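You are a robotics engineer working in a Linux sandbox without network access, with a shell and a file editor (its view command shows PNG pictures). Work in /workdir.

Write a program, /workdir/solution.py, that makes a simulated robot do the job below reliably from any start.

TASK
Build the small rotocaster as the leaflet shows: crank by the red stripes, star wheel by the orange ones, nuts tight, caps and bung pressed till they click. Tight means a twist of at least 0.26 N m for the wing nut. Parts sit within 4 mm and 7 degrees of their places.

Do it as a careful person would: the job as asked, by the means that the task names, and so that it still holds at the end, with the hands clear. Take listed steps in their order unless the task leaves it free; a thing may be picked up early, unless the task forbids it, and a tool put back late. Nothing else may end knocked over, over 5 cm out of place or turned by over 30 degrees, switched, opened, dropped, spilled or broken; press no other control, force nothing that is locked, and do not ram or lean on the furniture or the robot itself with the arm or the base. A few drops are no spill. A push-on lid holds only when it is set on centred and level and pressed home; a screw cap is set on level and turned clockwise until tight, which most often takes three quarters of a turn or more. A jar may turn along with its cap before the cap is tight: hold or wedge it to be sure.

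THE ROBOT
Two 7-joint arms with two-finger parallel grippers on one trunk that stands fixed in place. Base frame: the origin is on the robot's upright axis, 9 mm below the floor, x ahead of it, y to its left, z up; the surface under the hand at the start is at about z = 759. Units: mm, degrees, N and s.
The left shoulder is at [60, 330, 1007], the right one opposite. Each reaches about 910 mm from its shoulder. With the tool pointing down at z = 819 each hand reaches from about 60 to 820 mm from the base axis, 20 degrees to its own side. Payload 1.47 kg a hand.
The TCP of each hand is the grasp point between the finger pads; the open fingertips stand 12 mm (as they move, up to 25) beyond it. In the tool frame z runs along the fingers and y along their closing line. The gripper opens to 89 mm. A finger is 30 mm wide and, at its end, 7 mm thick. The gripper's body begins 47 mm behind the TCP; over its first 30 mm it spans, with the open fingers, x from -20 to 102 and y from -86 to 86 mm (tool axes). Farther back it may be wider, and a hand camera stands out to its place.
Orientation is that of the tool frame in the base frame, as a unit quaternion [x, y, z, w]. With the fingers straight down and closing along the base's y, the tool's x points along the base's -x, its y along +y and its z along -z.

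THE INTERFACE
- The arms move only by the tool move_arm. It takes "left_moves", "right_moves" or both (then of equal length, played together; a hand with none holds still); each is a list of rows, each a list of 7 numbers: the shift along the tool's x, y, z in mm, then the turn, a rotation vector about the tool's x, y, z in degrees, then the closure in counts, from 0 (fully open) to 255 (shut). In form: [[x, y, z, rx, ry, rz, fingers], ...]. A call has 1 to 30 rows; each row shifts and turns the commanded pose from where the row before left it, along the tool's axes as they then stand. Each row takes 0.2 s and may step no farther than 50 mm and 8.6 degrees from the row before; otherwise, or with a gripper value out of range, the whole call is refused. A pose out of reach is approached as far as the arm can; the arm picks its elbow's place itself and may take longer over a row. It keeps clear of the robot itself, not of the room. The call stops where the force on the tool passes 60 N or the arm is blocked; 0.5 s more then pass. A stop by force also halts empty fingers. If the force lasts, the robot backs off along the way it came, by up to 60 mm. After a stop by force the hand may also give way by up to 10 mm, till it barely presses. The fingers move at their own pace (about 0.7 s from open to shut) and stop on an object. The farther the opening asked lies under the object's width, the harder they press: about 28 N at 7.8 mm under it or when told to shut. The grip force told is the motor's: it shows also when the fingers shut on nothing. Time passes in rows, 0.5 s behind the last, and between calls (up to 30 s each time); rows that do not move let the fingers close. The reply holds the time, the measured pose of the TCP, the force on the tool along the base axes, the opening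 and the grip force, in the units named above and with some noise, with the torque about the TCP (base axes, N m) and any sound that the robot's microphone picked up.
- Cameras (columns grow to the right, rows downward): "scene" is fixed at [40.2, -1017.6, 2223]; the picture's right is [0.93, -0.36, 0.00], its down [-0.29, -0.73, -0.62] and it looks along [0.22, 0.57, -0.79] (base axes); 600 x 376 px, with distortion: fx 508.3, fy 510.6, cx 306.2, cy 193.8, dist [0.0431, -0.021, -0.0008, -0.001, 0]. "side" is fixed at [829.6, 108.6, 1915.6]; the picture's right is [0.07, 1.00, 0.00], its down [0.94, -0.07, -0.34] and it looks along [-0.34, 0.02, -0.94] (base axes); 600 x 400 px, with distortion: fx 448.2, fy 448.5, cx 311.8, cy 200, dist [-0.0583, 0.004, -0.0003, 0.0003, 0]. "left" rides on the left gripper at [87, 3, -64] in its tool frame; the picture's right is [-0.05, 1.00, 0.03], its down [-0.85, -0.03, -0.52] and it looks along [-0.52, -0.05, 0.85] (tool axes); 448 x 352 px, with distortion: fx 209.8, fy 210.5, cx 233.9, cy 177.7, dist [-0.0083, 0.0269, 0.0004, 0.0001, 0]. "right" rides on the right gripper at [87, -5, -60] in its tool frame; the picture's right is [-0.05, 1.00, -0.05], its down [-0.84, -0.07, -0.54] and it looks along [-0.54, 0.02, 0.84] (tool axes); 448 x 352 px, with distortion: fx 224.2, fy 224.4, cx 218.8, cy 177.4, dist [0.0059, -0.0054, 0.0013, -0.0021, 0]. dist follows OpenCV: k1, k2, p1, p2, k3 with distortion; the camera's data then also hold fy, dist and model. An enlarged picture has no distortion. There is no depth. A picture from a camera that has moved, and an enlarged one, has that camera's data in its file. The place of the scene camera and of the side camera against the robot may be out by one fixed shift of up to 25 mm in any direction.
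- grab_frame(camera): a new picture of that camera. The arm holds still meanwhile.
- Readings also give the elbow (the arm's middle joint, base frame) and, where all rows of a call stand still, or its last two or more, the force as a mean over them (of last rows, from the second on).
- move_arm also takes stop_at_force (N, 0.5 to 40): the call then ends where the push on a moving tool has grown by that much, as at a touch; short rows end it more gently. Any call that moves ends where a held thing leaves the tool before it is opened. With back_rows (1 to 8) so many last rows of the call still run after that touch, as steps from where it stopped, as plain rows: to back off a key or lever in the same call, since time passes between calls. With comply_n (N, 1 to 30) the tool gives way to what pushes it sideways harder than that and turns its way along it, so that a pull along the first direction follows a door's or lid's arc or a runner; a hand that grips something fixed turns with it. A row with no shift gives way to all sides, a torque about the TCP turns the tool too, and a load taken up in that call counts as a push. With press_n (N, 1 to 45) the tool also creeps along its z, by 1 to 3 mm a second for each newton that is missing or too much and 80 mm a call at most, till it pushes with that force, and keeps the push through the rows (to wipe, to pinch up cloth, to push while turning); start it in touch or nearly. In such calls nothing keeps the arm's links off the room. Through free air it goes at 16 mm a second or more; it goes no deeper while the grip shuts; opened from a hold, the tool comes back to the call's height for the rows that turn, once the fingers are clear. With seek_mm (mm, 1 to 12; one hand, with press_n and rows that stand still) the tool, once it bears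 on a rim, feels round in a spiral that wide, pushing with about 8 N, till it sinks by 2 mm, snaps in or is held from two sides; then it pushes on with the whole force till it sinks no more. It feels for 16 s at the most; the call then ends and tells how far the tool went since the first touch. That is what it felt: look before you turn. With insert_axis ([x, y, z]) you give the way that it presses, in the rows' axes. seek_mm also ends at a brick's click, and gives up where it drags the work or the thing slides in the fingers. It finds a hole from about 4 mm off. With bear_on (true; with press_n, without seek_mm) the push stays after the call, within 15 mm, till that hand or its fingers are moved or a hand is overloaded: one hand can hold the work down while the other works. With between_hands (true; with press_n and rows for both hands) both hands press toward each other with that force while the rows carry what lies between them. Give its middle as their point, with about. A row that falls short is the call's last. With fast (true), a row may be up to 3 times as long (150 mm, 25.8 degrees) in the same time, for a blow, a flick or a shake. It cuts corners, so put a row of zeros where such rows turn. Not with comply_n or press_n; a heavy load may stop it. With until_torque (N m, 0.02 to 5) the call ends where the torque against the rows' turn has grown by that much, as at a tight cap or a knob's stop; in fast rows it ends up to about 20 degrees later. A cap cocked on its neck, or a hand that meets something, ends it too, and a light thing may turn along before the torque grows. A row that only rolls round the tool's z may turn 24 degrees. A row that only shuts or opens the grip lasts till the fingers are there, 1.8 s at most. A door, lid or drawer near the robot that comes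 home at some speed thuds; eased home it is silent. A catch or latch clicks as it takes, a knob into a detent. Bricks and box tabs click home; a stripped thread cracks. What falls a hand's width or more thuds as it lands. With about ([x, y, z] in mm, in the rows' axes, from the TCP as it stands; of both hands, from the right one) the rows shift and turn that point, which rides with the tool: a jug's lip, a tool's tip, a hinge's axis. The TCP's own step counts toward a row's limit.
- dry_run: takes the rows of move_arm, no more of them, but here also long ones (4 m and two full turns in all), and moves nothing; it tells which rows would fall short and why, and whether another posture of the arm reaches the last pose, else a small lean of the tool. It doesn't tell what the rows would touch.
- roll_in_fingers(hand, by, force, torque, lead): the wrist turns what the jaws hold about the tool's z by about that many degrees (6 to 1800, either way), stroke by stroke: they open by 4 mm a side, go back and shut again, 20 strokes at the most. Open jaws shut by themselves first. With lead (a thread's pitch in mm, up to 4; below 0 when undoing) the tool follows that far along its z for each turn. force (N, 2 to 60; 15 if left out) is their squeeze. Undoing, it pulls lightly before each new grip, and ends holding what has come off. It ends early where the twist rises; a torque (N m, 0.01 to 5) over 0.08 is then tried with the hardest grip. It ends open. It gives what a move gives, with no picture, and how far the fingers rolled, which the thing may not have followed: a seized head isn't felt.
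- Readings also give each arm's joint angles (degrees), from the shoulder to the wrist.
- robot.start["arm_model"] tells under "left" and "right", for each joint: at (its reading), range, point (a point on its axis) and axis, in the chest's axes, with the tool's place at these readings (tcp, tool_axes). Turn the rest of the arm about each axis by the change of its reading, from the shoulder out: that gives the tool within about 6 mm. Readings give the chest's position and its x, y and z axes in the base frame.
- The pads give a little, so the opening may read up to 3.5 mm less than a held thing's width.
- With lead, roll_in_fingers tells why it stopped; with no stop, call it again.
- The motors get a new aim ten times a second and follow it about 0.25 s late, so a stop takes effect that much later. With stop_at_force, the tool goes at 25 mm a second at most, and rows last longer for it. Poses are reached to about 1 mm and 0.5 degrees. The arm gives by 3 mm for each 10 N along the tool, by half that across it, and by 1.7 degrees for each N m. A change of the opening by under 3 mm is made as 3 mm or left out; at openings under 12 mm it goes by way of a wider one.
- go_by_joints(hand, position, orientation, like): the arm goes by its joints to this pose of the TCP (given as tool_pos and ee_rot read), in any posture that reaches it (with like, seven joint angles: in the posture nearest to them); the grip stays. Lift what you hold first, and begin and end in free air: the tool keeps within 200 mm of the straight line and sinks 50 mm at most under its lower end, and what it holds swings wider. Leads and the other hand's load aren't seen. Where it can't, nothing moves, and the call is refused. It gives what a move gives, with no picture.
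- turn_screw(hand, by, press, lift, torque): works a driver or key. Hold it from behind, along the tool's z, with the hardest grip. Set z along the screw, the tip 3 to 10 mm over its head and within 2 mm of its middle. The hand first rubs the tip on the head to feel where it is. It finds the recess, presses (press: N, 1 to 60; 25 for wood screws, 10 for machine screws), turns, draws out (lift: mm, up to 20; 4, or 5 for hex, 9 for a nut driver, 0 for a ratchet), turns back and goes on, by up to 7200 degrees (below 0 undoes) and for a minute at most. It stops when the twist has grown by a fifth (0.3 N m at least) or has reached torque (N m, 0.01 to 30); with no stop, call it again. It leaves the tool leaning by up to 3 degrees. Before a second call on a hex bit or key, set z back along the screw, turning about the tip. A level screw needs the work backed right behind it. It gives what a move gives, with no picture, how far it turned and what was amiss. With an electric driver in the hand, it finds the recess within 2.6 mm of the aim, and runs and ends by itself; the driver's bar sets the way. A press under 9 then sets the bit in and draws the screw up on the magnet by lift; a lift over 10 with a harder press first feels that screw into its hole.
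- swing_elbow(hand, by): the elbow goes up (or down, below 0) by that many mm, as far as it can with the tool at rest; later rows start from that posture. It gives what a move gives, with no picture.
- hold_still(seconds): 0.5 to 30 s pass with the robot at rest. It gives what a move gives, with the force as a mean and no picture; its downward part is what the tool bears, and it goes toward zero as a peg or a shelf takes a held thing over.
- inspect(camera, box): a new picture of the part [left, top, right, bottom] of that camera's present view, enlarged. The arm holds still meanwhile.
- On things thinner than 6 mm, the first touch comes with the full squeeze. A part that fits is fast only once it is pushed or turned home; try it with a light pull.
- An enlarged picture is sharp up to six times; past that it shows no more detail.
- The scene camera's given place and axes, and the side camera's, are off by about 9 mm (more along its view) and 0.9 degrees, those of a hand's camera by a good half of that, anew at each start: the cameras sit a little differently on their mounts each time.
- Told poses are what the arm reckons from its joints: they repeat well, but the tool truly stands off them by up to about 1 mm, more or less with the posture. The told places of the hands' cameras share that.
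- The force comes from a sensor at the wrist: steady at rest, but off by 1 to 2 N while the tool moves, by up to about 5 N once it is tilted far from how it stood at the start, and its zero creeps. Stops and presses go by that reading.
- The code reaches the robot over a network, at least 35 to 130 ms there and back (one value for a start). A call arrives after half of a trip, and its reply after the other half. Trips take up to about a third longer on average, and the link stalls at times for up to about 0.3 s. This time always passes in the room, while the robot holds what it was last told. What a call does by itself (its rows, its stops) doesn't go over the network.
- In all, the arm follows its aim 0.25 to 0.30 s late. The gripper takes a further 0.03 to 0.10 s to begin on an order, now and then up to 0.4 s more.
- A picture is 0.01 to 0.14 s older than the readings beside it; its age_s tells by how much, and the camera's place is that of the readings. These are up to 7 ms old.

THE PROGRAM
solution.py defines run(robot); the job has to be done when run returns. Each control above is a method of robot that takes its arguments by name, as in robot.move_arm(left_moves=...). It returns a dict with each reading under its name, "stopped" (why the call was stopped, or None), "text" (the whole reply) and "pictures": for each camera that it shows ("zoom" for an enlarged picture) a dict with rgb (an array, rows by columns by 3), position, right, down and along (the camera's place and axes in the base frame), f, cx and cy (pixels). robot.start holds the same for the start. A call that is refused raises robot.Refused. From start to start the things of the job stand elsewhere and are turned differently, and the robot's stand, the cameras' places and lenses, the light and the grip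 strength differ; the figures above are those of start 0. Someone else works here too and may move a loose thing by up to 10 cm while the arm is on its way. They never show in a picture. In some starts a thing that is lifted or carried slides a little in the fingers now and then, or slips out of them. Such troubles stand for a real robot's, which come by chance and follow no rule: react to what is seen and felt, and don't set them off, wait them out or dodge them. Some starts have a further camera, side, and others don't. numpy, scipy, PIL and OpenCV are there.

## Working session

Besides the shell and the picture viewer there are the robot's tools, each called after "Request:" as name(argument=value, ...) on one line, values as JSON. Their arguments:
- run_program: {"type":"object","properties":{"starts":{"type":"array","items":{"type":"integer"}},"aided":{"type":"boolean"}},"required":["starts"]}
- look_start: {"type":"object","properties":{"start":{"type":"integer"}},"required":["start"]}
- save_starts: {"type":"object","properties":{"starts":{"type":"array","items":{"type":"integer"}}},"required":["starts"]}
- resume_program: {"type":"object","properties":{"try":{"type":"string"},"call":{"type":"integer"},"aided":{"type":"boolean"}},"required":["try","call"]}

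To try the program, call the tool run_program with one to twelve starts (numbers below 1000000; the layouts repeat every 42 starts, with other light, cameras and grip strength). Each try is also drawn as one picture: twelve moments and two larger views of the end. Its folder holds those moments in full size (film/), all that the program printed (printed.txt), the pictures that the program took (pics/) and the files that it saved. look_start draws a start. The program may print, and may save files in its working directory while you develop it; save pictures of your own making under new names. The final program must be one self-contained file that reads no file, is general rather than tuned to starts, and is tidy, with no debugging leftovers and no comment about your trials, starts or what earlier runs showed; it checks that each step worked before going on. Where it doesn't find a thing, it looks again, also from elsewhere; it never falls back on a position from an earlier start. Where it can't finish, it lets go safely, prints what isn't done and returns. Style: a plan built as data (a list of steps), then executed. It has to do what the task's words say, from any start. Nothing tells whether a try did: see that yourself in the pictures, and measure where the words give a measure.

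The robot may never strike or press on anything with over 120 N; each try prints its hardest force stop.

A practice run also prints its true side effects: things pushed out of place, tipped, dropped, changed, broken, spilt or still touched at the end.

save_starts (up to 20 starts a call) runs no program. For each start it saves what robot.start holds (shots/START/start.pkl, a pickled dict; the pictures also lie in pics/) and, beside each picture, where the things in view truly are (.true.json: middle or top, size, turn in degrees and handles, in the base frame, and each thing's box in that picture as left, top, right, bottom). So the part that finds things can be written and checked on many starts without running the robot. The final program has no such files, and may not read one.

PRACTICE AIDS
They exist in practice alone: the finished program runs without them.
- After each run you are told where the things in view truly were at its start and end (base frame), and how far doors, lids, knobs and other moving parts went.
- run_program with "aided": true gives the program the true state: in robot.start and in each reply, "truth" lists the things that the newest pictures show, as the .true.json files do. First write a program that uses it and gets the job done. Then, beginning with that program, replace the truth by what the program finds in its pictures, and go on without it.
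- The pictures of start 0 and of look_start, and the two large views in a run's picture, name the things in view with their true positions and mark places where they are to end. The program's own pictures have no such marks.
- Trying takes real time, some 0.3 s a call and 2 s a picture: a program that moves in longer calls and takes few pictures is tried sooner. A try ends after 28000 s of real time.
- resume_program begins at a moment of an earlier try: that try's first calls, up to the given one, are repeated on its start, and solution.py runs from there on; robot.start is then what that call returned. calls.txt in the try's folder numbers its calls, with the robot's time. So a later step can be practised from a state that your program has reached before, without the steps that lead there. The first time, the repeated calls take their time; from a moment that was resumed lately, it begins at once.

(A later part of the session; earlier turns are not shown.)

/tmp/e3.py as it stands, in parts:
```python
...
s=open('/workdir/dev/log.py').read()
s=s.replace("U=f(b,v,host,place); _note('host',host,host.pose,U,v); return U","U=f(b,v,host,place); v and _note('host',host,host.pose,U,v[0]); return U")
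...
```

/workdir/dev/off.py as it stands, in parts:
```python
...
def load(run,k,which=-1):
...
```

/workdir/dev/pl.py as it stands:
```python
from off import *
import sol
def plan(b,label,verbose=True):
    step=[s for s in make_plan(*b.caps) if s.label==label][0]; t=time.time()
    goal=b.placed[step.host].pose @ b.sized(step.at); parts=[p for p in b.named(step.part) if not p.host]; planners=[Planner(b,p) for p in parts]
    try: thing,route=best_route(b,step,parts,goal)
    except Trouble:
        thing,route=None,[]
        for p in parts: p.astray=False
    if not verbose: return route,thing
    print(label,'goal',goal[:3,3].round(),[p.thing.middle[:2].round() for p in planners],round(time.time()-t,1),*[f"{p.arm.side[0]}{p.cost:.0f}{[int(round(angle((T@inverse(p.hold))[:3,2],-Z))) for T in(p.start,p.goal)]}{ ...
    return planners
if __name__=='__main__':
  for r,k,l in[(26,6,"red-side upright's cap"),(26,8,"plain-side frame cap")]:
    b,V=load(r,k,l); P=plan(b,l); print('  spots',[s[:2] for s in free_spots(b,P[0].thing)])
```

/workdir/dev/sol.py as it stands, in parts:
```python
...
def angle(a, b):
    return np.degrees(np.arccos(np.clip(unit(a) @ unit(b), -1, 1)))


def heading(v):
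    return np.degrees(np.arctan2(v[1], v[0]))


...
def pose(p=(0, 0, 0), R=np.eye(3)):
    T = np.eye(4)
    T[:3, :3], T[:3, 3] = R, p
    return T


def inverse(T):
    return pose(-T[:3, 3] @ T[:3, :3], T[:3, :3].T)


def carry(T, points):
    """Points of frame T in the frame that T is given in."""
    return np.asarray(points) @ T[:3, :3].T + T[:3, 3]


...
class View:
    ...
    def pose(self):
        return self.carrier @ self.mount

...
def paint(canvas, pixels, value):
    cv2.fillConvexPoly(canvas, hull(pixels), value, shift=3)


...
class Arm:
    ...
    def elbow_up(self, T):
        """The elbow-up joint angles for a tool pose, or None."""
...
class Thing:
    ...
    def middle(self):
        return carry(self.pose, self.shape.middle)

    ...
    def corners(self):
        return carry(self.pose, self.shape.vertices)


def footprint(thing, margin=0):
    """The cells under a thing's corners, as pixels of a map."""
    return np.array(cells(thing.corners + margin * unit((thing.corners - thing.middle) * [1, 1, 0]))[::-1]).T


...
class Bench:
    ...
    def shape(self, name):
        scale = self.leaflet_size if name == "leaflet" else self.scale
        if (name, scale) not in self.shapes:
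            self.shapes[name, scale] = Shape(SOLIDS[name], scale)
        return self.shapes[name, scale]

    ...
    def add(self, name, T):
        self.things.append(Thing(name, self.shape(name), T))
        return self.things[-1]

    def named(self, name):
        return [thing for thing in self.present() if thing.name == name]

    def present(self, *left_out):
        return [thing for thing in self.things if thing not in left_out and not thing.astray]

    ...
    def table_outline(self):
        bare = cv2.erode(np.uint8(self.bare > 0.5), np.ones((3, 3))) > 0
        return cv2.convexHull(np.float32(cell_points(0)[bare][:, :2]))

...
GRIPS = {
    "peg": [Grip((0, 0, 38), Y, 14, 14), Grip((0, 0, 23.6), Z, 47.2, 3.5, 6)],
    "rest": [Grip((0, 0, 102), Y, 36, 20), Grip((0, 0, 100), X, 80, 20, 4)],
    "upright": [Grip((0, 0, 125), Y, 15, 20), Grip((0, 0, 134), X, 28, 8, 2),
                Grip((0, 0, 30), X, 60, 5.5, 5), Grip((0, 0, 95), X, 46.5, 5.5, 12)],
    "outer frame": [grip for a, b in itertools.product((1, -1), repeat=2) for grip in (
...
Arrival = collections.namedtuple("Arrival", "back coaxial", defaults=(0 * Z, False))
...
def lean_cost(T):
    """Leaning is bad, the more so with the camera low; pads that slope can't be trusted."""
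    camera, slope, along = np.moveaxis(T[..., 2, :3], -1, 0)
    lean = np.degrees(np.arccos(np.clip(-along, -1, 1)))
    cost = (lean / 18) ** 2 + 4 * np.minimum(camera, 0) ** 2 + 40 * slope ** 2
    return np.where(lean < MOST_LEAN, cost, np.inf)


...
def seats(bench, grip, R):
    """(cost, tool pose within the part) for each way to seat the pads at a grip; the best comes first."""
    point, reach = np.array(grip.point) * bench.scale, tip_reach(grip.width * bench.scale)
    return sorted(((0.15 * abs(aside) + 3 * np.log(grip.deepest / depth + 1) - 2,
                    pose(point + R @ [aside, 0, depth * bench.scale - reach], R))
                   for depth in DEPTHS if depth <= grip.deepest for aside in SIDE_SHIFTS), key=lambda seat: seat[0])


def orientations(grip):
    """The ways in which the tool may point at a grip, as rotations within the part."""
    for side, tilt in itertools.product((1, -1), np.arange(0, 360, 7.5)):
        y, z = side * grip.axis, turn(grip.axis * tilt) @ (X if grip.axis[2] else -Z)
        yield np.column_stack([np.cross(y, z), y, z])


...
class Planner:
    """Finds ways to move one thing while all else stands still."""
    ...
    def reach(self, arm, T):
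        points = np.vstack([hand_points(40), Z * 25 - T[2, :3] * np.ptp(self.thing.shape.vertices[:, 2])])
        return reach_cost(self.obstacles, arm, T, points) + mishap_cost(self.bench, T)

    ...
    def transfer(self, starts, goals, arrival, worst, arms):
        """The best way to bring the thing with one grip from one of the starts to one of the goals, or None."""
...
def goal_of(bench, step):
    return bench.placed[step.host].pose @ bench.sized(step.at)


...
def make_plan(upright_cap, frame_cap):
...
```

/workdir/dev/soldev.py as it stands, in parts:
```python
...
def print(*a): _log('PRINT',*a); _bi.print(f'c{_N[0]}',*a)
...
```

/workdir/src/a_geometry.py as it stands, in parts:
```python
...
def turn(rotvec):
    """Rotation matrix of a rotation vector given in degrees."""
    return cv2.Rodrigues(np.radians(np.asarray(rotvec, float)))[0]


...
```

```bash
cd /workdir; cat src/f_survey.py
```

```text
# ---------------------------------------------------------------------------
# Looking over the bench
# ---------------------------------------------------------------------------

# Where the cameras look down from, each as (x, y to the arm's own side, roll).
FIRST_LOOK = [(350, 500, -45), (600, 575, 45), (550, 425, -90), (600, 125, -90), (500, 125, -45)]
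SECOND_LOOK = [(450, 550, 90), (720, 450, -45), (700, 220, 0), (450, 275, 0), (350, 80, 45)]
# Close views, each as (roll, lean sideways, lean outward).
CLOSE_LOOKS = [(-90, 18, -8), (0, 0, -38), (90, -18, -8)]
CALIBRATION_LOOKS = [(-135, 0, 0), (-90, 32, 0), (-45, 0, -15), (0, 0, -40), (45, -32, 0), (90, 0, 20), (135, 0, -10)]
TALL_PARTS = ["inner frame", "rest", "upright"]
GROUNDS = {"board": 21, "rack": 26}  # what else a fallen part may lie on, and how high
CREDIBLE, FAINT = 0.36, 0.12
TUMBLES = sorted(Rotation.create_group("O").as_matrix(), key=np.trace, reverse=True)


def looking_down(arm, eye, roll):
    """The tool pose that has the camera at the eye, or as near as it gets, looking about straight down."""
    R = turn(Z * (heading(eye - arm.shoulder) + arm.outward * roll)) @ tool_axes(0, Y * -30)
    return arm.within_reach(arm.with_camera_at(eye, R))


def look_over(bench, places):
    views = []
    for arm in sorted(bench.arms, key=lambda arm: arm is not bench.active):
        arm.set_gap(0)
        for x, y, roll in places:
            bench.travel(arm, looking_down(arm, np.array([x, y * arm.outward, bench.table + 440]), roll))
            views.append(arm.picture())
    return views


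def ranked(shape, poses, views, screens, kind):
    """(merit, pose) for each of the poses once it is fitted to all views; the best comes first."""
    results, slack = [], 5 + shape.radius / 12
    for T in poses:
        T = fit(shape, T, views, on_table(0.6 * slack, min(10, 400 / shape.radius)), screens, slack)
        usual = max(T[2, :3] @ R @ up for R in kind.symmetry for up in kind.ups) > 0.95
        results.append((merit(shape, T, views, screens) * (1 if usual else 0.85), T))
    return sorted(results, key=lambda result: -result[0])


def calibrate(bench, views, caution):
    """Fits the board's place, the kit's size, the table's height, the cameras' mounts and the joints' errors together.

    The greater the caution, the nearer the table stays to its height so far, and the arms to what is told of them.
    """
    board, sightings = bench.placed["board"], []
    for view in views:
        T, screens = board.pose, bench.screens(board)
        for slack in (25, 8):
            T = fit(board.shape, T, [view], np.array([1, 1, 1, 0.1, 0.1, 0.1]) * slack / 2.5, screens, slack)
        points = board.shape.points[visible_edges(view, board.shape, T, screens)[0]]
        if len(points) > 350 and support(board.shape, T, [view], screens) > 0.68:
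            weight = view.grain(board.middle) / (0.2 + 0.001 * np.linalg.norm(view.eye - board.middle))
            sightings.append((view, points[::30] / bench.scale, view.project(carry(T, points[::30])), weight))
    spread = np.r_[40, 40, 12, 10, 0.2, np.tile([5, 5, 6, 0.5, 0.5, 0.5] + [0.004] * 7, 2)]

    def unpack(x):
        x = x * spread
        arms = {arm: (nudged(arm.told_mount, own[:6]), own[6:]) for arm, own in zip(bench.arms, x[5:].reshape(2, -1))}
        return nudged(board.pose, [*x[:3], 0, 0, x[3]]), bench.scale + x[4], arms

    def camera(view, mount, joint_errors):
        return nudged(view.told, view.jacobian @ joint_errors) @ mount

    def misses(x):
        T, scale, arms = unpack(x)
        return np.concatenate([x * caution] + [
            (view.project(carry(T, points * scale), camera(view, *arms[view.arm])) - pixels).ravel() * weight
            for view, points, pixels, weight in sightings])

    rough = least_squares(misses, 0 * spread, loss="soft_l1", x_scale="jac", max_nfev=30).x
    best = least_squares(misses, rough, loss="cauchy", f_scale=2, x_scale="jac", max_nfev=15).x
    board.pose, bench.scale, arms = unpack(best)
    board.shape, bench.table = bench.shape("board"), board.pose[2, 3]
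    for arm in bench.arms:
        arm.adopt(*arms[arm])
    for view in views:
        view.carrier, view.mount = camera(view, np.eye(4), view.arm.joint_errors), view.arm.mount


def find_board(bench, views):
    """Finds the board while neither its size nor the table's height is known."""
    shape, kind, best = bench.shape("board"), Kind(1, "red", SINGLE), (0.25, None, None)
    for view in sorted(views, key=lambda view: -(view.palette["wood"] * view.palette.over_table).sum())[:4]:
        for T in distinct(spot(view, shape, kind, [Z], [bench.table], []), shape, kind, 3):
            for slack in (25, 10):
                T = fit(shape, T, [view], [slack / 2, slack / 2, slack, 0.5, 0.5, 2], slack=slack)
            best = max(best, (merit(shape, T, [view], []), T, view.eye), key=lambda entry: entry[0])
    _, T, eye = best
    if T is not None:
        bench.scale = (eye[2] - bench.table) / (eye[2] - T[2, 3])
        T = pose(eye + (T[:3, 3] - eye) * bench.scale, turn(Z * heading(T[:3, 0])))
        bench.placed["board"] = bench.add("board", T)
        calibrate(bench, views, caution=3)
    return T is not None


def map_table(bench, views):
    """Notes where bare table was seen."""
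    points = cell_points(bench.table)
    for view in views:
        pixels = view.project(points)
        bare = view.palette["table"] * view.palette.over_table * ~blind(view, [])
        bench.bare = np.maximum(bench.bare, sample(bare, pixels) * view.shows(pixels))


def find_leaflet(bench, views):
    """Finds the leaflet, and its size, by the gap that its foot leaves in the bare table."""
    map_table(bench, views)
    evidence, best = np.float32(bench.bare > 0.5), (-np.inf,)
    paint(evidence, footprint(bench.placed["board"]), 0.6)
    for yaw, size in itertools.product(range(-30, 31, 2), np.arange(0.9, 1.11, 0.02)):
        offsets = np.dstack([*(np.indices((121, 121)) - 60) * CELL]) @ turn(Z * yaw)[:2, :2] / size
        ahead, beside = offsets[..., 0], np.abs(offsets[..., 1]) - 207
        foot = (ahead > 0) & (ahead < 180) & (beside < 0)
        zones = [(-1, foot), (-0.5, foot & (ahead < 30)), (-0.5, foot & (ahead < 90) & (beside > -30)),
                 (1, (np.abs(ahead + 15) < 15) & (beside < 0)), (1, (np.abs(ahead - 45) < 45) & (np.abs(beside - 15) < 15))]
        scores = cv2.filter2D(evidence, -1, sum(weight * zone / zone.sum() for weight, zone in zones))
        best = max(best, (*cv2.minMaxLoc(scores)[1::2], yaw, size))
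    _, at, yaw, bench.leaflet_size = best
    T = pose(cell_points(bench.table)[at[::-1]], turn(Z * yaw))
    bench.add("leaflet", fit(bench.shape("leaflet"), T, views, on_table(4, 1), bench.screens(), 7))


def find_rack(bench, views):
    shape, kind, screens = bench.shape("full rack"), Kind(1, "wood", SINGLE), bench.screens()
    trials = [trial for view in views for trial in spot(view, shape, kind, [Z], [bench.table], screens)]
    for score, T in ranked(shape, distinct(trials, shape, kind, 4), views, screens, kind)[:1]:
        if score > CREDIBLE:
            bench.add("rack", T)


def candidates(bench, name, views, thorough=False):
    """(merit, pose) for all that looks like this part and is no other known thing; the best comes first."""
    shape, kind, outline, results = bench.shape(name), KINDS[name], bench.table_outline(), []
    for rack in bench.named("rack"):
        places = [rack.pose @ bench.sized(T) for part, T in RACK_PLACES if part == name]
        results += [(1.3 * score, T) for score, T in ranked(shape, places, views, bench.screens(), kind)]
    if thorough or sum(score > CREDIBLE for score, _ in results) < kind.count:
        for ground in [None] + [thing for thing in bench.present() if thorough and thing.name in GROUNDS]:
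            level = bench.table + (GROUNDS[ground.name] * bench.scale if ground else 0)
            screens, ups = bench.screens(ground), kind.ups + kind.odd_ups * thorough
            trials = [(score, T) for view in views for score, T in spot(view, shape, kind, ups, [level], screens)
                      if ground_under(bench, carry(T, shape.middle)) is ground
                      and cv2.pointPolygonTest(outline, carry(T, shape.middle)[:2].tolist(), False) > 0]
            results += ranked(shape, distinct(trials, shape, kind, 4 * kind.count + 3), views, bench.screens(), kind)
    return sorted([(score * trust(bench, carry(T, shape.middle)), T) for score, T in results],
                  key=lambda result: -result[0])


def ground_under(bench, point):
    """The board or the rack, if the point lies over it."""
    for thing in bench.present():
        if thing.name in GROUNDS and (np.abs(carry(inverse(thing.pose), point)) < thing.shape.vertices.max(0))[:2].all():
            return thing
    return None


def on_board(bench, point):
    return ground_under(bench, point) is bench.placed["board"]


def trust(bench, point):
    """How far to believe that a part lies there: less among the board's many edges, and after each letdown."""
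    return 0.6 ** (on_board(bench, point) + sum(np.linalg.norm(point - other) < 25 for other in bench.letdowns))


def missing(bench):
    return [name for name, kind in KINDS.items() if len(bench.named(name)) < kind.count]


def is_new(bench, name, T):
    middle = carry(T, bench.shape(name).middle)
    return name in missing(bench) and all(
        np.linalg.norm(middle - other.middle) > min(other.shape.radius, 40) for other in bench.named(name))


def find_parts(bench, views, names):
    """Adds the parts that the views show and that are not known yet."""
    if not bench.named("rack"):
        find_rack(bench, views)
    for name in names:
        for score, T in candidates(bench, name, views):
            if score > CREDIBLE and is_new(bench, name, T):
                bench.add(name, T)


def close_ups(bench, arm, points, looks, distance, margin):
    """Yields enlarged pictures of the points from several sides."""
    middle, obstacles = (points.min(0) + points.max(0)) / 2, bench.obstacles()
    arm.set_gap(0)
    for roll, sideways, outward in looks:
        R = turn(Z * arm.bearing(pose(middle))) @ tool_axes(roll, (sideways, outward, 0))
        T = arm.with_camera_at(middle - distance * R @ unit([-0.3, 0, 1]), R)
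        for _ in range(2):
            T = arm.within_reach(T)
            T = shifted(T, Z * obstacles.rise(arm, shifted(T, -12 * Z), hand_points(0)))
        if arm.posture(T) is not None:
            bench.travel(arm, T)
            yield arm.look(points, margin)


def take_bearings(bench, least_support):
    """Calibrates the hand cameras on the board; returns the views of the whole bench, or None if they don't agree."""
    bench.forget()
    views = look_over(bench, FIRST_LOOK)
    if not find_board(bench, views):
        views += look_over(bench, SECOND_LOOK)
        if not find_board(bench, views):
            return None
    find_leaflet(bench, views)
    find_parts(bench, views, TALL_PARTS)
    board = bench.placed["board"]
    close = [view for arm in sorted(bench.arms, key=lambda arm: arm is not bench.active)
             for view in close_ups(bench, arm, board.corners, CALIBRATION_LOOKS, 170, 1.0)]
    for caution in (1, 0.25):
        calibrate(bench, views + close, caution)
    return views if support(board.shape, board.pose, close, bench.screens(board)) > least_support else None


def survey(bench):
    """Finds everything on the bench."""
    for arm in bench.arms:
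        arm.move(shifted(arm.aim, Z * max(1080 - arm.aim[2, 3], 1)))
        arm.rejoin(arm.parking)
    views = take_bearings(bench, 0.7) or take_bearings(bench, 0.55) or take_bearings(bench, 0.35)
    if not views:
        raise Trouble("the base board can't be made out")
    del bench.things[1:]
    find_leaflet(bench, views)
    find_parts(bench, views, KINDS)
    for thing in bench.things:
        if thing.name in KINDS:
            paint(bench.bare, footprint(thing, 15), 1)
    for name in missing(bench):
        views += search(bench, name, views)


def nearest_arm(bench, point):
    return min(bench.arms, key=lambda arm: np.linalg.norm(point - arm.shoulder) - 120 * (arm is bench.active))


def guesses(thing):
    """Yields poses round the thing's own, which may be bettered meanwhile: on each of its faces, and shaken."""
    random, middle = np.random.default_rng(0), pose(thing.shape.middle)
    for _ in range(3):
        yield from [thing.pose @ middle @ pose(R=R) @ inverse(middle) for R in TUMBLES]
        for wildness in [0.1, 0.3, 1, 1, 3, 3] * 6:
            shake = random.normal(0, np.repeat([6 * min(wildness, 1), 40 * wildness], 3))
            yield nudged(thing.pose @ middle, shake) @ inverse(middle)


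def look_round(bench, thing):
    """Close views of a thing from several sides."""
    around = thing.middle + (thing.shape.radius + 25) * np.vstack([np.eye(3), -np.eye(3)])
    return list(close_ups(bench, nearest_arm(bench, thing.middle), around, CLOSE_LOOKS, 150 + thing.shape.radius, 1.3))


def examine(bench, thing, views=None):
    """Works out from several sides how a thing lies, be that askew; returns the merit of that."""
    shape, screens, best, hope = thing.shape, bench.screens(thing), 0.0, 0.05
    views = views or look_round(bench, thing)
    for count, T in enumerate(guesses(thing), 1):
        for slack in (10, 3):
            T = fit(shape, T, views, np.repeat([0.4, 25 / shape.radius], 3) * slack, screens, slack)
        score = merit(shape, T, views, screens)
        hope = max(hope, score)
        if score > best and carry(T, shape.vertices)[:, 2].min() > bench.table - 3:
            best, thing.pose = score, T
        if hope < count / 480 or (count >= len(TUMBLES) and best > CREDIBLE
                                  and support(shape, thing.pose, views, screens) > 0.75):
            break
    thing.examined = True
    return best * min(support(shape, thing.pose, views, screens) / 0.62, 1) ** 2


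def blue_spread(view, drawing):
    """How far the blue in the leaflet's view from above spreads across the page and up it, or None."""
    across, up = np.meshgrid(np.arange(-85, 85, 0.5), np.arange(-60, 60, 0.5))
    logs = np.log(sample(cv2.GaussianBlur(view.rgb, (0, 0), 1), view.project(
        carry(drawing, np.dstack([across, up, 0 * up])))) + 8)
    brightness, blueness = logs.mean(-1), logs[..., 2] - logs[..., 0]
    paper = brightness > np.percentile(brightness, 75)
    brightness, blueness = brightness - np.median(brightness[paper]), blueness - np.median(blueness[paper])
    inked = cv2.morphologyEx(np.uint8(brightness < -0.35), cv2.MORPH_OPEN, np.ones((11, 11)))
    for left, low, width, height, area in cv2.connectedComponentsWithStats(inked)[2][1:]:
        if 150 < width < 270 and 105 < height < 170 and area > 0.7 * width * height:
            inside = cv2.blur(blueness, (5, 5))[low + 4:low + height - 4, left + 4:left + width - 20]
            blue = np.argwhere(inside > max(0.15, 0.4 * inside.max()))
            return blue.std(0)[::-1] if len(blue) > 60 else None
    return None


def read_leaflet(bench):
    """Which caps the leaflet shows on the uprights, and which on the outer frame."""
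    leaflet = bench.named("leaflet")[0]
    drawing = leaflet.pose @ np.diag([*[bench.leaflet_size] * 3, 1]) @ TOP_VIEW
    arms = sorted(bench.arms, key=lambda arm: arm is not nearest_arm(bench, drawing[:3, 3]))
    for (lean, aside), arm in itertools.product([(25, 0), (35, 25), (35, -25), (10, 0)], arms):
        R = turn(Z * (heading(leaflet.pose[:3, 0]) + aside)) @ tool_axes(arm.outward * 90, Y * -(lean + 15))
        T = bench.over(arm, arm.with_camera_at(drawing[:3, 3] - 400 * R @ unit([-0.3, 0, 1]), R), 0)
        if arm.posture(T) is not None:
            arm.set_gap(0)
            bench.travel(arm, T)
            spread = blue_spread(arm.look(carry(drawing, box(170, 120, 1).vertices), 1.05), drawing)
            if spread is not None and spread.max() > max(3 * spread.min(), 30):
                return ("blue cap", "black cap") if spread[0] > spread[1] else ("black cap", "blue cap")
    raise Trouble("the leaflet can't be read")


def take_stock(bench, views, sought=None):
    """Follows the loose things that the views show to have left their places, but for the sought ones."""
    for thing in bench.present():
        screens = bench.screens(thing)
        plain = [view for view in views if exposure(view, thing.shape, thing.pose, screens) > 0.4]
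        if plain and not thing.host and thing.name in KINDS:
            T = fit(thing.shape, thing.pose, plain, on_table(3), screens, 6)
            if support(thing.shape, T, plain, screens) < 0.4 and merit(thing.shape, T, plain, screens) < 0.25:
                bench.things.remove(thing)
    find_parts(bench, views, [name for name in missing(bench) if name != sought])


def search(bench, name, known_views=(), near=None):
    """Searches for a part, first near where it was last; returns the new views."""
    views, rejected = [], []
    for places in (None, SECOND_LOOK, FIRST_LOOK):
        if name not in missing(bench):
            break
        if places:
            views += look_over(bench, places)
        elif near is not None:
            ground = [*near[:2], bench.table] + 200 * np.array([X, -X, Y, -Y])
            views += close_ups(bench, nearest_arm(bench, near), ground, CLOSE_LOOKS, 400, 3)
        if views:
            take_stock(bench, views, name)
        found = candidates(bench, name, [*known_views, *views], thorough=True)
        tried = len(rejected)
        for score, T in found:
            middle = carry(T, bench.shape(name).middle)
            fresh = all(np.linalg.norm(middle - point) > 20 for point in rejected)
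            if score > FAINT and fresh and len(rejected) < tried + 2 and is_new(bench, name, T):
                thing = bench.add(name, T)
                if examine(bench, thing) > CREDIBLE * (1.4 if on_board(bench, middle) else 1):
                    continue
                thing.pose, thing.examined = T, False
                if score < CREDIBLE:
                    bench.things.remove(thing)
                    rejected.append(middle)
    bench.letdowns += rejected
    return views


def find_build(bench):
    """Finds the board again, with all that is built on it."""
    board, kind = bench.placed["board"], Kind(1, "red", SINGLE)
    views = list(close_ups(bench, nearest_arm(bench, board.middle), board.corners, CLOSE_LOOKS, 450, 3))
    trials = [trial for view in views for trial in spot(view, board.shape, kind, [Z], [board.corners[:, 2].min()], [])]
    score, T = ranked(board.shape, [board.pose, *distinct(trials, board.shape, kind, 4)], views, [], kind)[0]
    if score < FAINT:
        raise Trouble("the base board can't be made out")
    bench.shift(board, T)
    board.examined = True
    take_stock(bench, views)
```

View /workdir/runs/037_start30/film/00_0s.png

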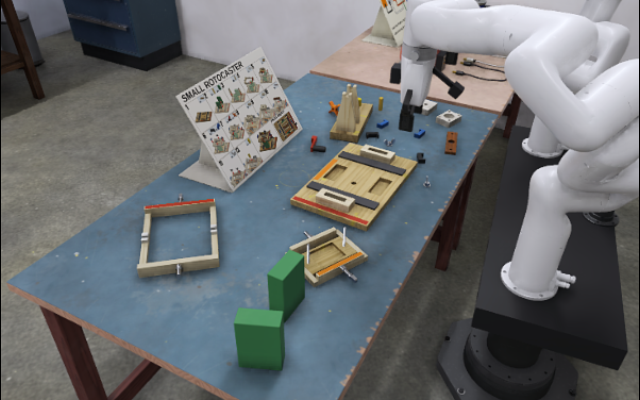

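```bash
cd /workdir/dev; cat > t30.py <<'E'
from pl import *
b,V=load(37,30,'outer frame')
th=b.named('outer frame')[0]
free=np.uint8(b.bare>.5)
im=np.dstack([free*120]*3)
for o in b.things:
    m=np.zeros_like(free); paint(m,footprint(o),1); im[m>0]=(0,0,255) if o is not th else (0,255,0)
im=cv2.resize(im[::-1,::-1],None,fx=2,fy=2,interpolation=0); cv2.imwrite('/tmp/s.png',im)
P=Planner(b,th); print(th.shape.radius, heading(th.pose[:3,0]), heading(b.placed['board'].pose[:3,0]))
t=P.transfer([th.pose],[th.pose],Arrival(),np.inf,b.arms); print(t.cost,(t.start@inverse(t.hold)).round(2))
step=[s for s in make_plan(*b.caps) if s.label=='outer frame'][0]; goal=goal_of(b,step)
for grip in GRIPS['outer frame']:
    for R in orientations(grip):
        seat=seats(b,grip,R)[0][1]
        T=th.pose@seat; U=goal@seat
        if lean_cost(T)<np.inf:
            c=P.reach(b.arms[0],T)
            if c<np.inf: print(np.round(grip.point),round(angle(T[:3,2],-Z)),round(float(lean_cost(T)),1),round(c,1),P.reach(b.arms[0],U), b.arms[0].elbow_up(U))
E
python3 t30.py
```

```text
162.1286023617212 -57.068153097364586 81.9748952209818
5.767298233770575 [[  0.78   0.54   0.32 794.24]
 [  0.5   -0.84   0.21 592.8 ]
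 [  0.38   0.    -0.92 785.  ]
 [  0.     0.     0.     1.  ]]
[-106.  -38.   17.] 23 1.6 0.6 inf None
[-106.  -38.   17.] 30 2.8 0.0 inf None
[-106.  -38.   17.] 38 4.3 0.0 inf None
[-106.  -38.   17.] 60 11.1 0.7 inf None
[-106.  -38.   17.] 23 2.1 15.6 inf None
[-106.  -38.   17.] 30 3.8 3.0 inf None
[-106.  -38.   17.] 38 5.8 1.7 inf None
[-106.  -38.   17.] 60 14.1 0.7 inf None
```

View /tmp/s.png

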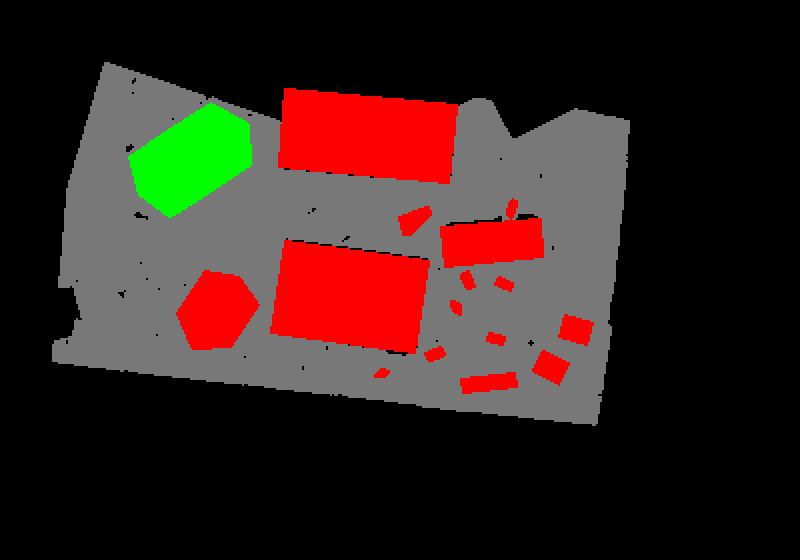

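```bash
cd /workdir/dev; cat > t31.py <<'E'
from pl import *
import os
done=set()
for r in sorted(glob.glob('/workdir/runs/0[23]*_start*'),reverse=True):
    run,k=int(r.split('/')[-1][:3]),int(r.split('start')[-1])
    if k%42 in done or run<26: continue
    try: b,V=load(run,k,'peg')
    except Exception as e: continue
    done.add(k%42)
    B=b.placed['board'].pose; out=[]
    for s in (1,-1):
        p=carry(B,np.array([s*50.2,0,127.8+59.6+9+13])*b.scale)+Z*25
        w=p+Z*247
        m=[]
        for a in b.arms:
            d=w-a.shoulder; h=np.hypot(*d[:2])
            m.append(round(np.sqrt(642**2-(d[2]+50)**2)+76-h))
        out.append(m)
    print(k%42,B[:3,3].round(),round(heading(B[:3,0])),round(b.scale,2),out,min(max(m) for m in out))
E
python3 t31.py | sort -n; cat ../src/b_parts.py
```

```text
0 [487. 142. 759.] -163 0.93 [[227, 62], [156, -18]] 156
1 [494.  48. 757.] -176 1.07 [[170, 111], [84, 26]] 84
2 [466.  22. 743.] 92 0.98 [[181, 92], [120, 154]] 154
3 [459.  39. 744.] -6 0.93 [[131, 91], [212, 152]] 131
4 [530. 176. 755.] -177 0.97 [[207, 0], [116, -71]] 116
5 [527.  68. 753.] -103 0.97 [[107, 82], [134, 4]] 107
6 [427.  23. 751.] 143 1.04 [[225, 147], [121, 131]] 131
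7 [583. 183. 743.] 11 0.94 [[79, -107], [163, -28]] 79
8 [577. -51. 753.] -87 0.97 [[-16, 89], [45, 47]] 47
9 [404. 158. 755.] -174 1.03 [[308, 86], [221, 18]] 221
10 [505.  72. 742.] 27 0.95 [[124, 19], [175, 111]] 124
11 [496.  43. 753.] 168 1.05 [[176, 107], [78, 42]] 78
12 [ 543. -114.  741.] 53 1.01 [[7, 86], [-3, 175]] 86
13 [621.  59. 747.] 95 1.03 [[56, -56], [3, -4]] 3
14 [ 545. -109.  747.] -85 0.98 [[-31, 141], [41, 108]] 108
15 [539. -42. 755.] -173 1.06 [[78, 137], [3, 40]] 40
16 [495. 109. 749.] -2 1.04 [[118, -1], [212, 69]] 118
17 [603. -72. 751.] -5 0.99 [[-61, 13], [23, 99]] 13
18 [534. -38. 750.] -91 1.08 [[14, 119], [79, 61]] 79
19 [490.  44. 746.] -82 1.01 [[106, 114], [173, 59]] 114
20 [499. 201. 753.] 175 1.06 [[243, -11], [140, -72]] 140
21 [570.  -5. 751.] 158 1.0 [[95, 79], [-3, 21]] 21
22 [496. 111. 758.] 10 1.0 [[123, -10], [203, 73]] 123
23 [587.  88. 750.] -158 0.95 [[113, 34], [48, -57]] 48
24 [455. 124. 757.] -172 0.95 [[250, 92], [173, 20]] 173
25 [521.  11. 758.] 88 1.01 [[116, 45], [62, 108]] 108
26 [567. 100. 741.] -86 0.98 [[81, 26], [128, -32]] 81
27 [561. -33. 757.] 74 1.04 [[46, 28], [11, 104]] 46
28 [458.   6. 759.] -169 1.04 [[166, 172], [100, 81]] 100
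29 [566.  21. 747.] -10 1.03 [[13, 1], [110, 74]] 13
30 [554. 122. 752.] 82 1.07 [[123, -64], [96, 19]] 96
31 [624.  20. 746.] -14 0.97 [[-30, -37], [64, 31]] -30
# ---------------------------------------------------------------------------
# The kit, at its nominal size
# ---------------------------------------------------------------------------


def fork(floor, y, colour):
    """The two prongs of an open bearing."""
    outline = [(4.4, floor), (14, floor), (14, floor + 9), (6.4, floor + 9), (4.4, floor + 7)]
    return mirrored("x", prism("y", outline, y, colour))


def axles(axis, root, drive):
    """A frame's stub axles; the one toward `drive` (+1 or -1) has a collar and a square end."""
    def stub(diameter, start, end, sign=drive):
        return rod(axis, diameter, (sign * start, sign * end), "steel", at=(0, 18))

    square, tip = rectangle(8, (14, 22)), rectangle(5, (15.5, 20.5))
    start, shoulder, collar, plain_end = root
    return [stub(14, start, shoulder), stub(14, start, shoulder, -drive), stub(8, shoulder, collar),
            stub(8, shoulder, plain_end, -drive), stub(11, collar, collar + 4),
            loft(axis, {drive * (collar + 4): square, drive * (collar + 20): square, drive * (collar + 22): tip},
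                 "steel")]


SOLIDS = {
    "board": [
        box(339.8, 219.6, (3.4, 21), "wood",
            holes=[*mirrored("y", box(81, (49.6, 86.6), (9, 21))), rod("z", 14.5, (7, 21), at=(22, 0))]),
        *mirrored("x", box((74.4, 106.7), 202.3, (21, 25), "slate"),
                  box((111.3, 148.9), 95.4, (21, 43), "pale", holes=[box((122.4, 137.8), 60.7, (21, 43))])),
        box((152.2, 167.3), 212.3, (21, 21.3), "red"), box(120.6, (-106.4, -92), (21, 21.3), "orange")],
    "rack": [box(230, 90, (0, 26), "wood",
                 holes=[box((-55.3, -7), 15.3, (18, 26)), box((22, 38), 61.5, (8, 26)), box((82, 98), 61.5, (8, 26))])],
    "peg": [lathed("z", {0: 12, 1: 14.1, 46.2: 14.1, 47.2: 12.1}, "ochre")],
    "rest": [box(79.6, 35.6, (0, 118.6), "green")],
    "upright": [
        prism("y", [(-30, 0), (30, 0), (30, 46), (14, 124), (-14, 124), (-30, 46)], (-7.5, 7.5), "pale"),
        box(28, 15, (124, 133), "pale"), *fork(133, (-7.5, 7.5), "pale")],
    "outer frame": [
        *mirrored("x", box((99.4, 113.6), 170.2, (0, 27.6), "pale")),
        *mirrored("y", box(198.8, (71.1, 85.1), (0, 13.8), "pale"), *fork(13.8, (71.1, 85.1), "white")),
        box((100.3, 112.7), 166.4, (27.6, 27.9), "red"), *axles("x", (113.6, 120.8, 139, 141), 1)],
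    "inner frame": [
        *mirrored("x", box((63.2, 75.2), 116.2, (0, 13.8), "pale"),
                  lathed("z", {13.8: 6, 67.5: 6, 69: 4}, "steel", at=(50.2, 0))),
        *mirrored("y", box(126.4, (46.1, 58.2), (0, 25.6), "pale")),
        box(126.4, 68, (0, 13.8), "wood", holes=[box(71, 55.2, (6, 13.8))]),
        box(122.4, (-57.3, -47), (25.6, 25.9), "orange"), *axles("y", (58.2, 68.5, 87, 88), -1)],
    "crank": [box((0, 15.6), 17.8, 17.8, "red", holes=[prism("x", rectangle(8.4, 8.4), (0, 15.6))]),
              box((9, 15.6), (-61.4, -8.9), 17.8, "red"), rod("x", 17.8, (15.6, 52.8), "black", at=(-52, 0))],
    "star wheel": [
        box(18, 14, 18, "orange", holes=[prism("y", rectangle(8.5, 8.5), (-7, 7))]),
        *mirrored("x", *mirrored("z", prism("y", [(9, 4.8), (21.2, 17), (17, 21.2), (4.8, 9)], (-7, 7),
                                            "orange")))],
    "lower mould": [
        box(69.8, 53.8, (0, 21.8), "white", holes=[rod("z", 34.8, (8, 21.8))]),
        *mirrored("x", *mirrored("y", lathed("z", {21.8: 8.8, 27: 5.3}, "white", at=(27, 19))))],
    "upper mould": [box(69.8, 53.8, (0, 21.8), "white",
                        holes=[rod("z", 13, (14, 21.8)), rod("z", 34.8, (0, 14))])],
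    "batten": [box(128, 32, (0, 10), "brown",
                   holes=[rod("z", 20.8, (0, 10)), *mirrored("x", rod("z", 7, (0, 10), at=(50.2, 0)))])],
    "wing nut": [
        rod("z", 19.4, (0, 2.2), "steel", holes=[rod("z", 6.7, (0, 2.2))]),
        rod("z", 13.3, (2.2, 10.2), "steel", holes=[rod("z", 6.7, (2.2, 10.2))]),
        *mirrored("x", prism("y", [(5.3, 2), (12.3, 4.4), (18.7, 10.9), (18.7, 17.9), (16.2, 21.4), (10.4, 21.4),
                                   (5.3, 10)], (-1.55, 1.55), "steel"))],
    "bung": [rod("z", 12.4, (-5, 0), "yellow"), lathed("z", {0: 18, 24.1: 18, 26.2: 14}, "yellow")],
}
SOLIDS.update({colour + " cap": [box(38.6, 14.2, (8, 19.8), colour),
                                 *mirrored("x", box((14.5, 19.3), 14.2, (0, 8), colour))]
               for colour in ("blue", "black")})
IN_RACK = [("upright", pose((x, 0, 8), turn(Z * 90))) for x in (30, 90)] + [("bung", pose((-90, 0, 28)))]
SOLIDS["full rack"] = SOLIDS["rack"] + [solid.moved(T) for name, T in IN_RACK for solid in SOLIDS[name]]
RACK_PLACES = IN_RACK + [("star wheel", pose((-31, 0, 39.7)))]
SOLIDS["leaflet"] = [prism("y", [(0, 0), (4, 0), (139, 290), (135, 290)], (-207, 207), "paper"),
                     box((4, 188), 414, (0, 2), "paper")]
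# The leaflet's drawing of the finished job from above: x runs to its right, y up the page.
TOP_VIEW = pose((22, -134, 47), np.column_stack([-Y, unit([135, 0, 290]), unit([-290, 0, 135])]))

# For each kind of thing: how many there are, the colour it is spotted by, the turns that leave it
# unchanged, the axes that point up as it is laid out, and those that may do so after a fall.
ROUND = [turn(Z * a) for a in range(0, 360, 30)]
SINGLE, HALF_TURN = ROUND[:1], ROUND[::6]
BRICK = [A @ B for A in HALF_TURN for B in (np.eye(3), turn(X * 180))]
Kind = collections.namedtuple("Kind", "count colour symmetry ups odd_ups", defaults=([Z], []))
KINDS = {
    "outer frame": Kind(1, "red", SINGLE),
    "inner frame": Kind(1, "orange", SINGLE),
    "rest": Kind(2, "green", BRICK, [Z], [Y, X]),
    "upright": Kind(2, "pale", HALF_TURN, [Z], [Y, unit([6, 0, -1])]),
    "bung": Kind(1, "yellow", ROUND, [Z], [X, -Z]),
    "batten": Kind(1, "brown", BRICK, [Z], [Y]),
    "crank": Kind(1, "red", SINGLE, [Z], [-Z, unit([1, -0.17, 0])]),
    "star wheel": Kind(1, "orange", [A @ turn(Y * a) for A in BRICK for a in (0, 90)], [Z, Y]),
    "upper mould": Kind(1, "white", HALF_TURN, [Z], [Y, X, -Z]),
    "lower mould": Kind(1, "white", HALF_TURN, [Z], [Y, X, -Z]),
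    "peg": Kind(1, "ochre", [A @ B for A in ROUND for B in BRICK[:2]], [Z], [X]),
    "blue cap": Kind(2, "blue", HALF_TURN, [Z, Y], [X, -Z]),
    "black cap": Kind(2, "black", HALF_TURN, [Z, Y], [X, -Z]),
    "wing nut": Kind(2, "steel", HALF_TURN, [Z], [unit([0, 1, -0.41])]),
}
```

```bash
cd /workdir/dev; cat > t31.py <<'E'
from pl import *
done={}
for r in sorted(glob.glob('/workdir/runs/0[23]*_start*'),reverse=True):
    run,k=int(r.split('/')[-1][:3]),int(r.split('start')[-1])
    if k%42 in done or run<26: continue
    try: b,V=load(run,k,'peg')
    except Exception as e: continue
    done[k%42]=(run,k)
    B=b.placed['board']; hull=cv2.convexHull(np.float32(B.corners[:,:2])); pts=np.vstack([carry(t.pose,t.shape.skin)[::4] for t in b.present(B)])[:,:2]
    pts=pts[np.linalg.norm(pts-B.middle[:2],axis=1)<330]
    out=[]
    for a in (120,135,150,165,180,195,210,225,240):
        d=turn(Z*a)[:2,0]; n=0
        while n<90 and max([cv2.pointPolygonTest(hull,(p-d*(n+5)).tolist(),True) for p in pts],default=-99)<-12: n+=5
        out.append(n)
    o=b.table_outline()
    print(k%42,B.pose[:2,3].round(),round(heading(B.pose[:3,0])),out,round(min(cv2.pointPolygonTest(o,c[:2].tolist(),True) for c in B.corners)))
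pickle.dump(done,open('layouts.pkl','wb'))
E
python3 t31.py | sort -n; cat ../src/a_geometry.py | head -120
```

```text
0 [487. 142.] -163 [10, 15, 15, 25, 45, 90, 90, 90, 90] 79
1 [494.  48.] -176 [90, 90, 90, 90, 90, 90, 75, 50, 40] 75
2 [466.  22.] 92 [25, 30, 40, 75, 90, 90, 90, 80, 65] 64
3 [459.  39.] -6 [30, 35, 60, 90, 90, 90, 90, 90, 75] 29
4 [530. 176.] -177 [10, 10, 15, 30, 90, 90, 90, 90, 90] 99
5 [527.  68.] -103 [10, 15, 30, 40, 45, 60, 40, 40, 50] 174
6 [427.  23.] 143 [55, 75, 90, 90, 90, 75, 65, 60, 60] 12
7 [583. 183.] 11 [20, 20, 25, 40, 90, 90, 35, 20, 15] 169
8 [577. -51.] -87 [90, 90, 80, 70, 70, 25, 20, 20, 30] 184
9 [404. 158.] -174 [50, 60, 80, 90, 90, 90, 90, 90, 80] 13
10 [505.  72.] 27 [20, 20, 25, 30, 45, 90, 90, 90, 90] 77
11 [496.  43.] 168 [55, 75, 90, 90, 90, 55, 35, 30, 25] 11
12 [ 543. -114.] 53 [90, 90, 90, 60, 35, 35, 40, 35, 35] 87
13 [621.  59.] 95 [65, 60, 50, 60, 60, 60, 65, 75, 90] 215
14 [ 545. -109.] -85 [85, 90, 75, 65, 65, 65, 50, 30, 25] 145
15 [539. -42.] -173 [30, 20, 15, 10, 10, 10, 10, 5, 5] 103
16 [495. 109.] -2 [45, 55, 80, 90, 90, 90, 90, 90, 70] 69
17 [603. -72.] -5 [15, 10, 10, 10, 10, 10, 10, 15, 20] 129
18 [534. -38.] -91 [0, 5, 5, 15, 55, 50, 30, 20, 15] 178
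19 [490.  44.] -82 [10, 5, 5, 5, 5, 5, 5, 5, 5] 114
20 [499. 201.] 175 [20, 25, 40, 90, 90, 90, 90, 80, 65] 94
21 [570.  -5.] 158 [85, 90, 90, 90, 60, 65, 80, 70, 70] 106
22 [496. 111.] 10 [25, 30, 35, 60, 90, 90, 90, 60, 45] 67
23 [587.  88.] -158 [90, 90, 90, 90, 90, 90, 90, 75, 45] 108
24 [455. 124.] -172 [90, 90, 90, 90, 10, 5, 5, 5, 5] 41
25 [521.  11.] 88 [90, 70, 35, 30, 30, 10, 5, 5, 5] 152
26 [567. 100.] -86 [25, 30, 40, 50, 50, 35, 15, 10, 5] 166
27 [561. -33.] 74 [75, 75, 70, 70, 15, 5, 5, 5, 5] 180
28 [458.   6.] -169 [20, 20, 30, 45, 90, 90, 90, 90, 85] 26
29 [566.  21.] -10 [20, 15, 15, 10, 10, 15, 15, 25, 40] 109
30 [554. 122.] 82 [35, 45, 40, 35, 35, 30, 20, 15, 10] 124
31 [624.  20.] -14 [5, 5, 5, 5, 5, 5, 5, 10, 20] 136
import collections
import contextlib
import functools
import itertools

import cv2
import numpy as np
from scipy.optimize import least_squares
from scipy.spatial import cKDTree
from scipy.spatial.transform import Rotation

cv2.setNumThreads(1)

# ---------------------------------------------------------------------------
# Poses and solids (mm and degrees throughout)
# ---------------------------------------------------------------------------

X, Y, Z = np.eye(3)
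BEVEL = 0.15


def unit(v):
    v = np.asarray(v, float)
    return v / np.maximum(np.linalg.norm(v, axis=-1, keepdims=True), 1e-12)


def turn(rotvec):
    """Rotation matrix of a rotation vector given in degrees."""
    return cv2.Rodrigues(np.radians(np.asarray(rotvec, float)))[0]


def rotvec(R):
    return Rotation.from_matrix(R[:3, :3]).as_rotvec(degrees=True)


def angle(a, b):
    return np.degrees(np.arccos(np.clip(unit(a) @ unit(b), -1, 1)))


def heading(v):
    return np.degrees(np.arctan2(v[1], v[0]))


def wrap(degrees):
    return (degrees + 180) % 360 - 180


def pose(p=(0, 0, 0), R=np.eye(3)):
    T = np.eye(4)
    T[:3, :3], T[:3, 3] = R, p
    return T


def inverse(T):
    return pose(-T[:3, 3] @ T[:3, :3], T[:3, :3].T)


def carry(T, points):
    """Points of frame T in the frame that T is given in."""
    return np.asarray(points) @ T[:3, :3].T + T[:3, 3]


def shifted(T, v):
    return pose(T[:3, 3] + v, T[:3, :3])


def nudged(T, twist):
    """T after a shift and a turn about its own origin, both along the outer axes."""
    return pose(T[:3, 3] + twist[:3], turn(twist[3:]) @ T[:3, :3])


def twist_between(A, B):
    return np.r_[B[:3, 3] - A[:3, 3], rotvec(B[:3, :3] @ A[:3, :3].T)]


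class Solid:
    """A convex body through two or more matching outlines, less its convex holes."""

    def __init__(self, outlines, colour=None, holes=(), smooth=False):
        self.outlines, self.colour, self.holes, self.smooth = np.array(outlines, float), colour, holes, smooth
        self.vertices = self.outlines.reshape(-1, 3)
        self.middle = self.vertices.mean(0)
        self.radius = np.linalg.norm(self.vertices - self.middle, axis=1).max()
        a, b = self.outlines[:-1], self.outlines[1:]
        end = np.cross(a[0, 1] - a[0, 0], a[0, 2] - a[0, 1])
        normals = unit(np.vstack([end, *np.cross(np.roll(a, -1, 1) - a, b - a), end]))
        anchors = np.vstack([a[0, 0], *a, b[-1, 0]])
        self.normals = normals * np.sign(((anchors - self.middle) * normals).sum(1))[:, None]
        self.offsets = (self.normals * anchors).sum(1)

    def scaled(self, k):
        return Solid(self.outlines * k, self.colour, [hole.scaled(k) for hole in self.holes], self.smooth)

    def moved(self, T):
        return Solid(carry(T, self.outlines), self.colour, [hole.moved(T) for hole in self.holes], self.smooth)

    def edges(self):
        """Yields (start, end, normal of one face, normal of the other, is rounded off)."""
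        n = self.outlines.shape[1]
        faces = [[self.normals[0]] * n, *self.normals[1:-1].reshape(-1, n, 3), [self.normals[-1]] * n]
        for (k, outline), i in itertools.product(enumerate(self.outlines), range(n)):
            yield outline[i], outline[(i + 1) % n], faces[k][i], faces[k + 1][i], False
            if k:
                yield self.outlines[k - 1, i], outline[i], faces[k][i], faces[k][i - 1], self.smooth
        for hole in self.holes:
            for start, end, one, other, _ in list(hole.edges()):
                if abs(self.outside((start + end) / 2)) < 1e-3:
                    mouth, wall = sorted((one, other), key=lambda side: -self.outside((start + end + side) / 2))
                    yield start, end, -wall, mouth, False

    def outside(self, points):
        """About how far the points lie outside the body; holes count as filled."""
        return (points @ self.normals.T - self.offsets).max(-1)

    def contains(self, points):
        inside = self.outside(points) < 0
        for hole in self.holes:
            inside &= hole.outside(points) > 0
        return inside
```

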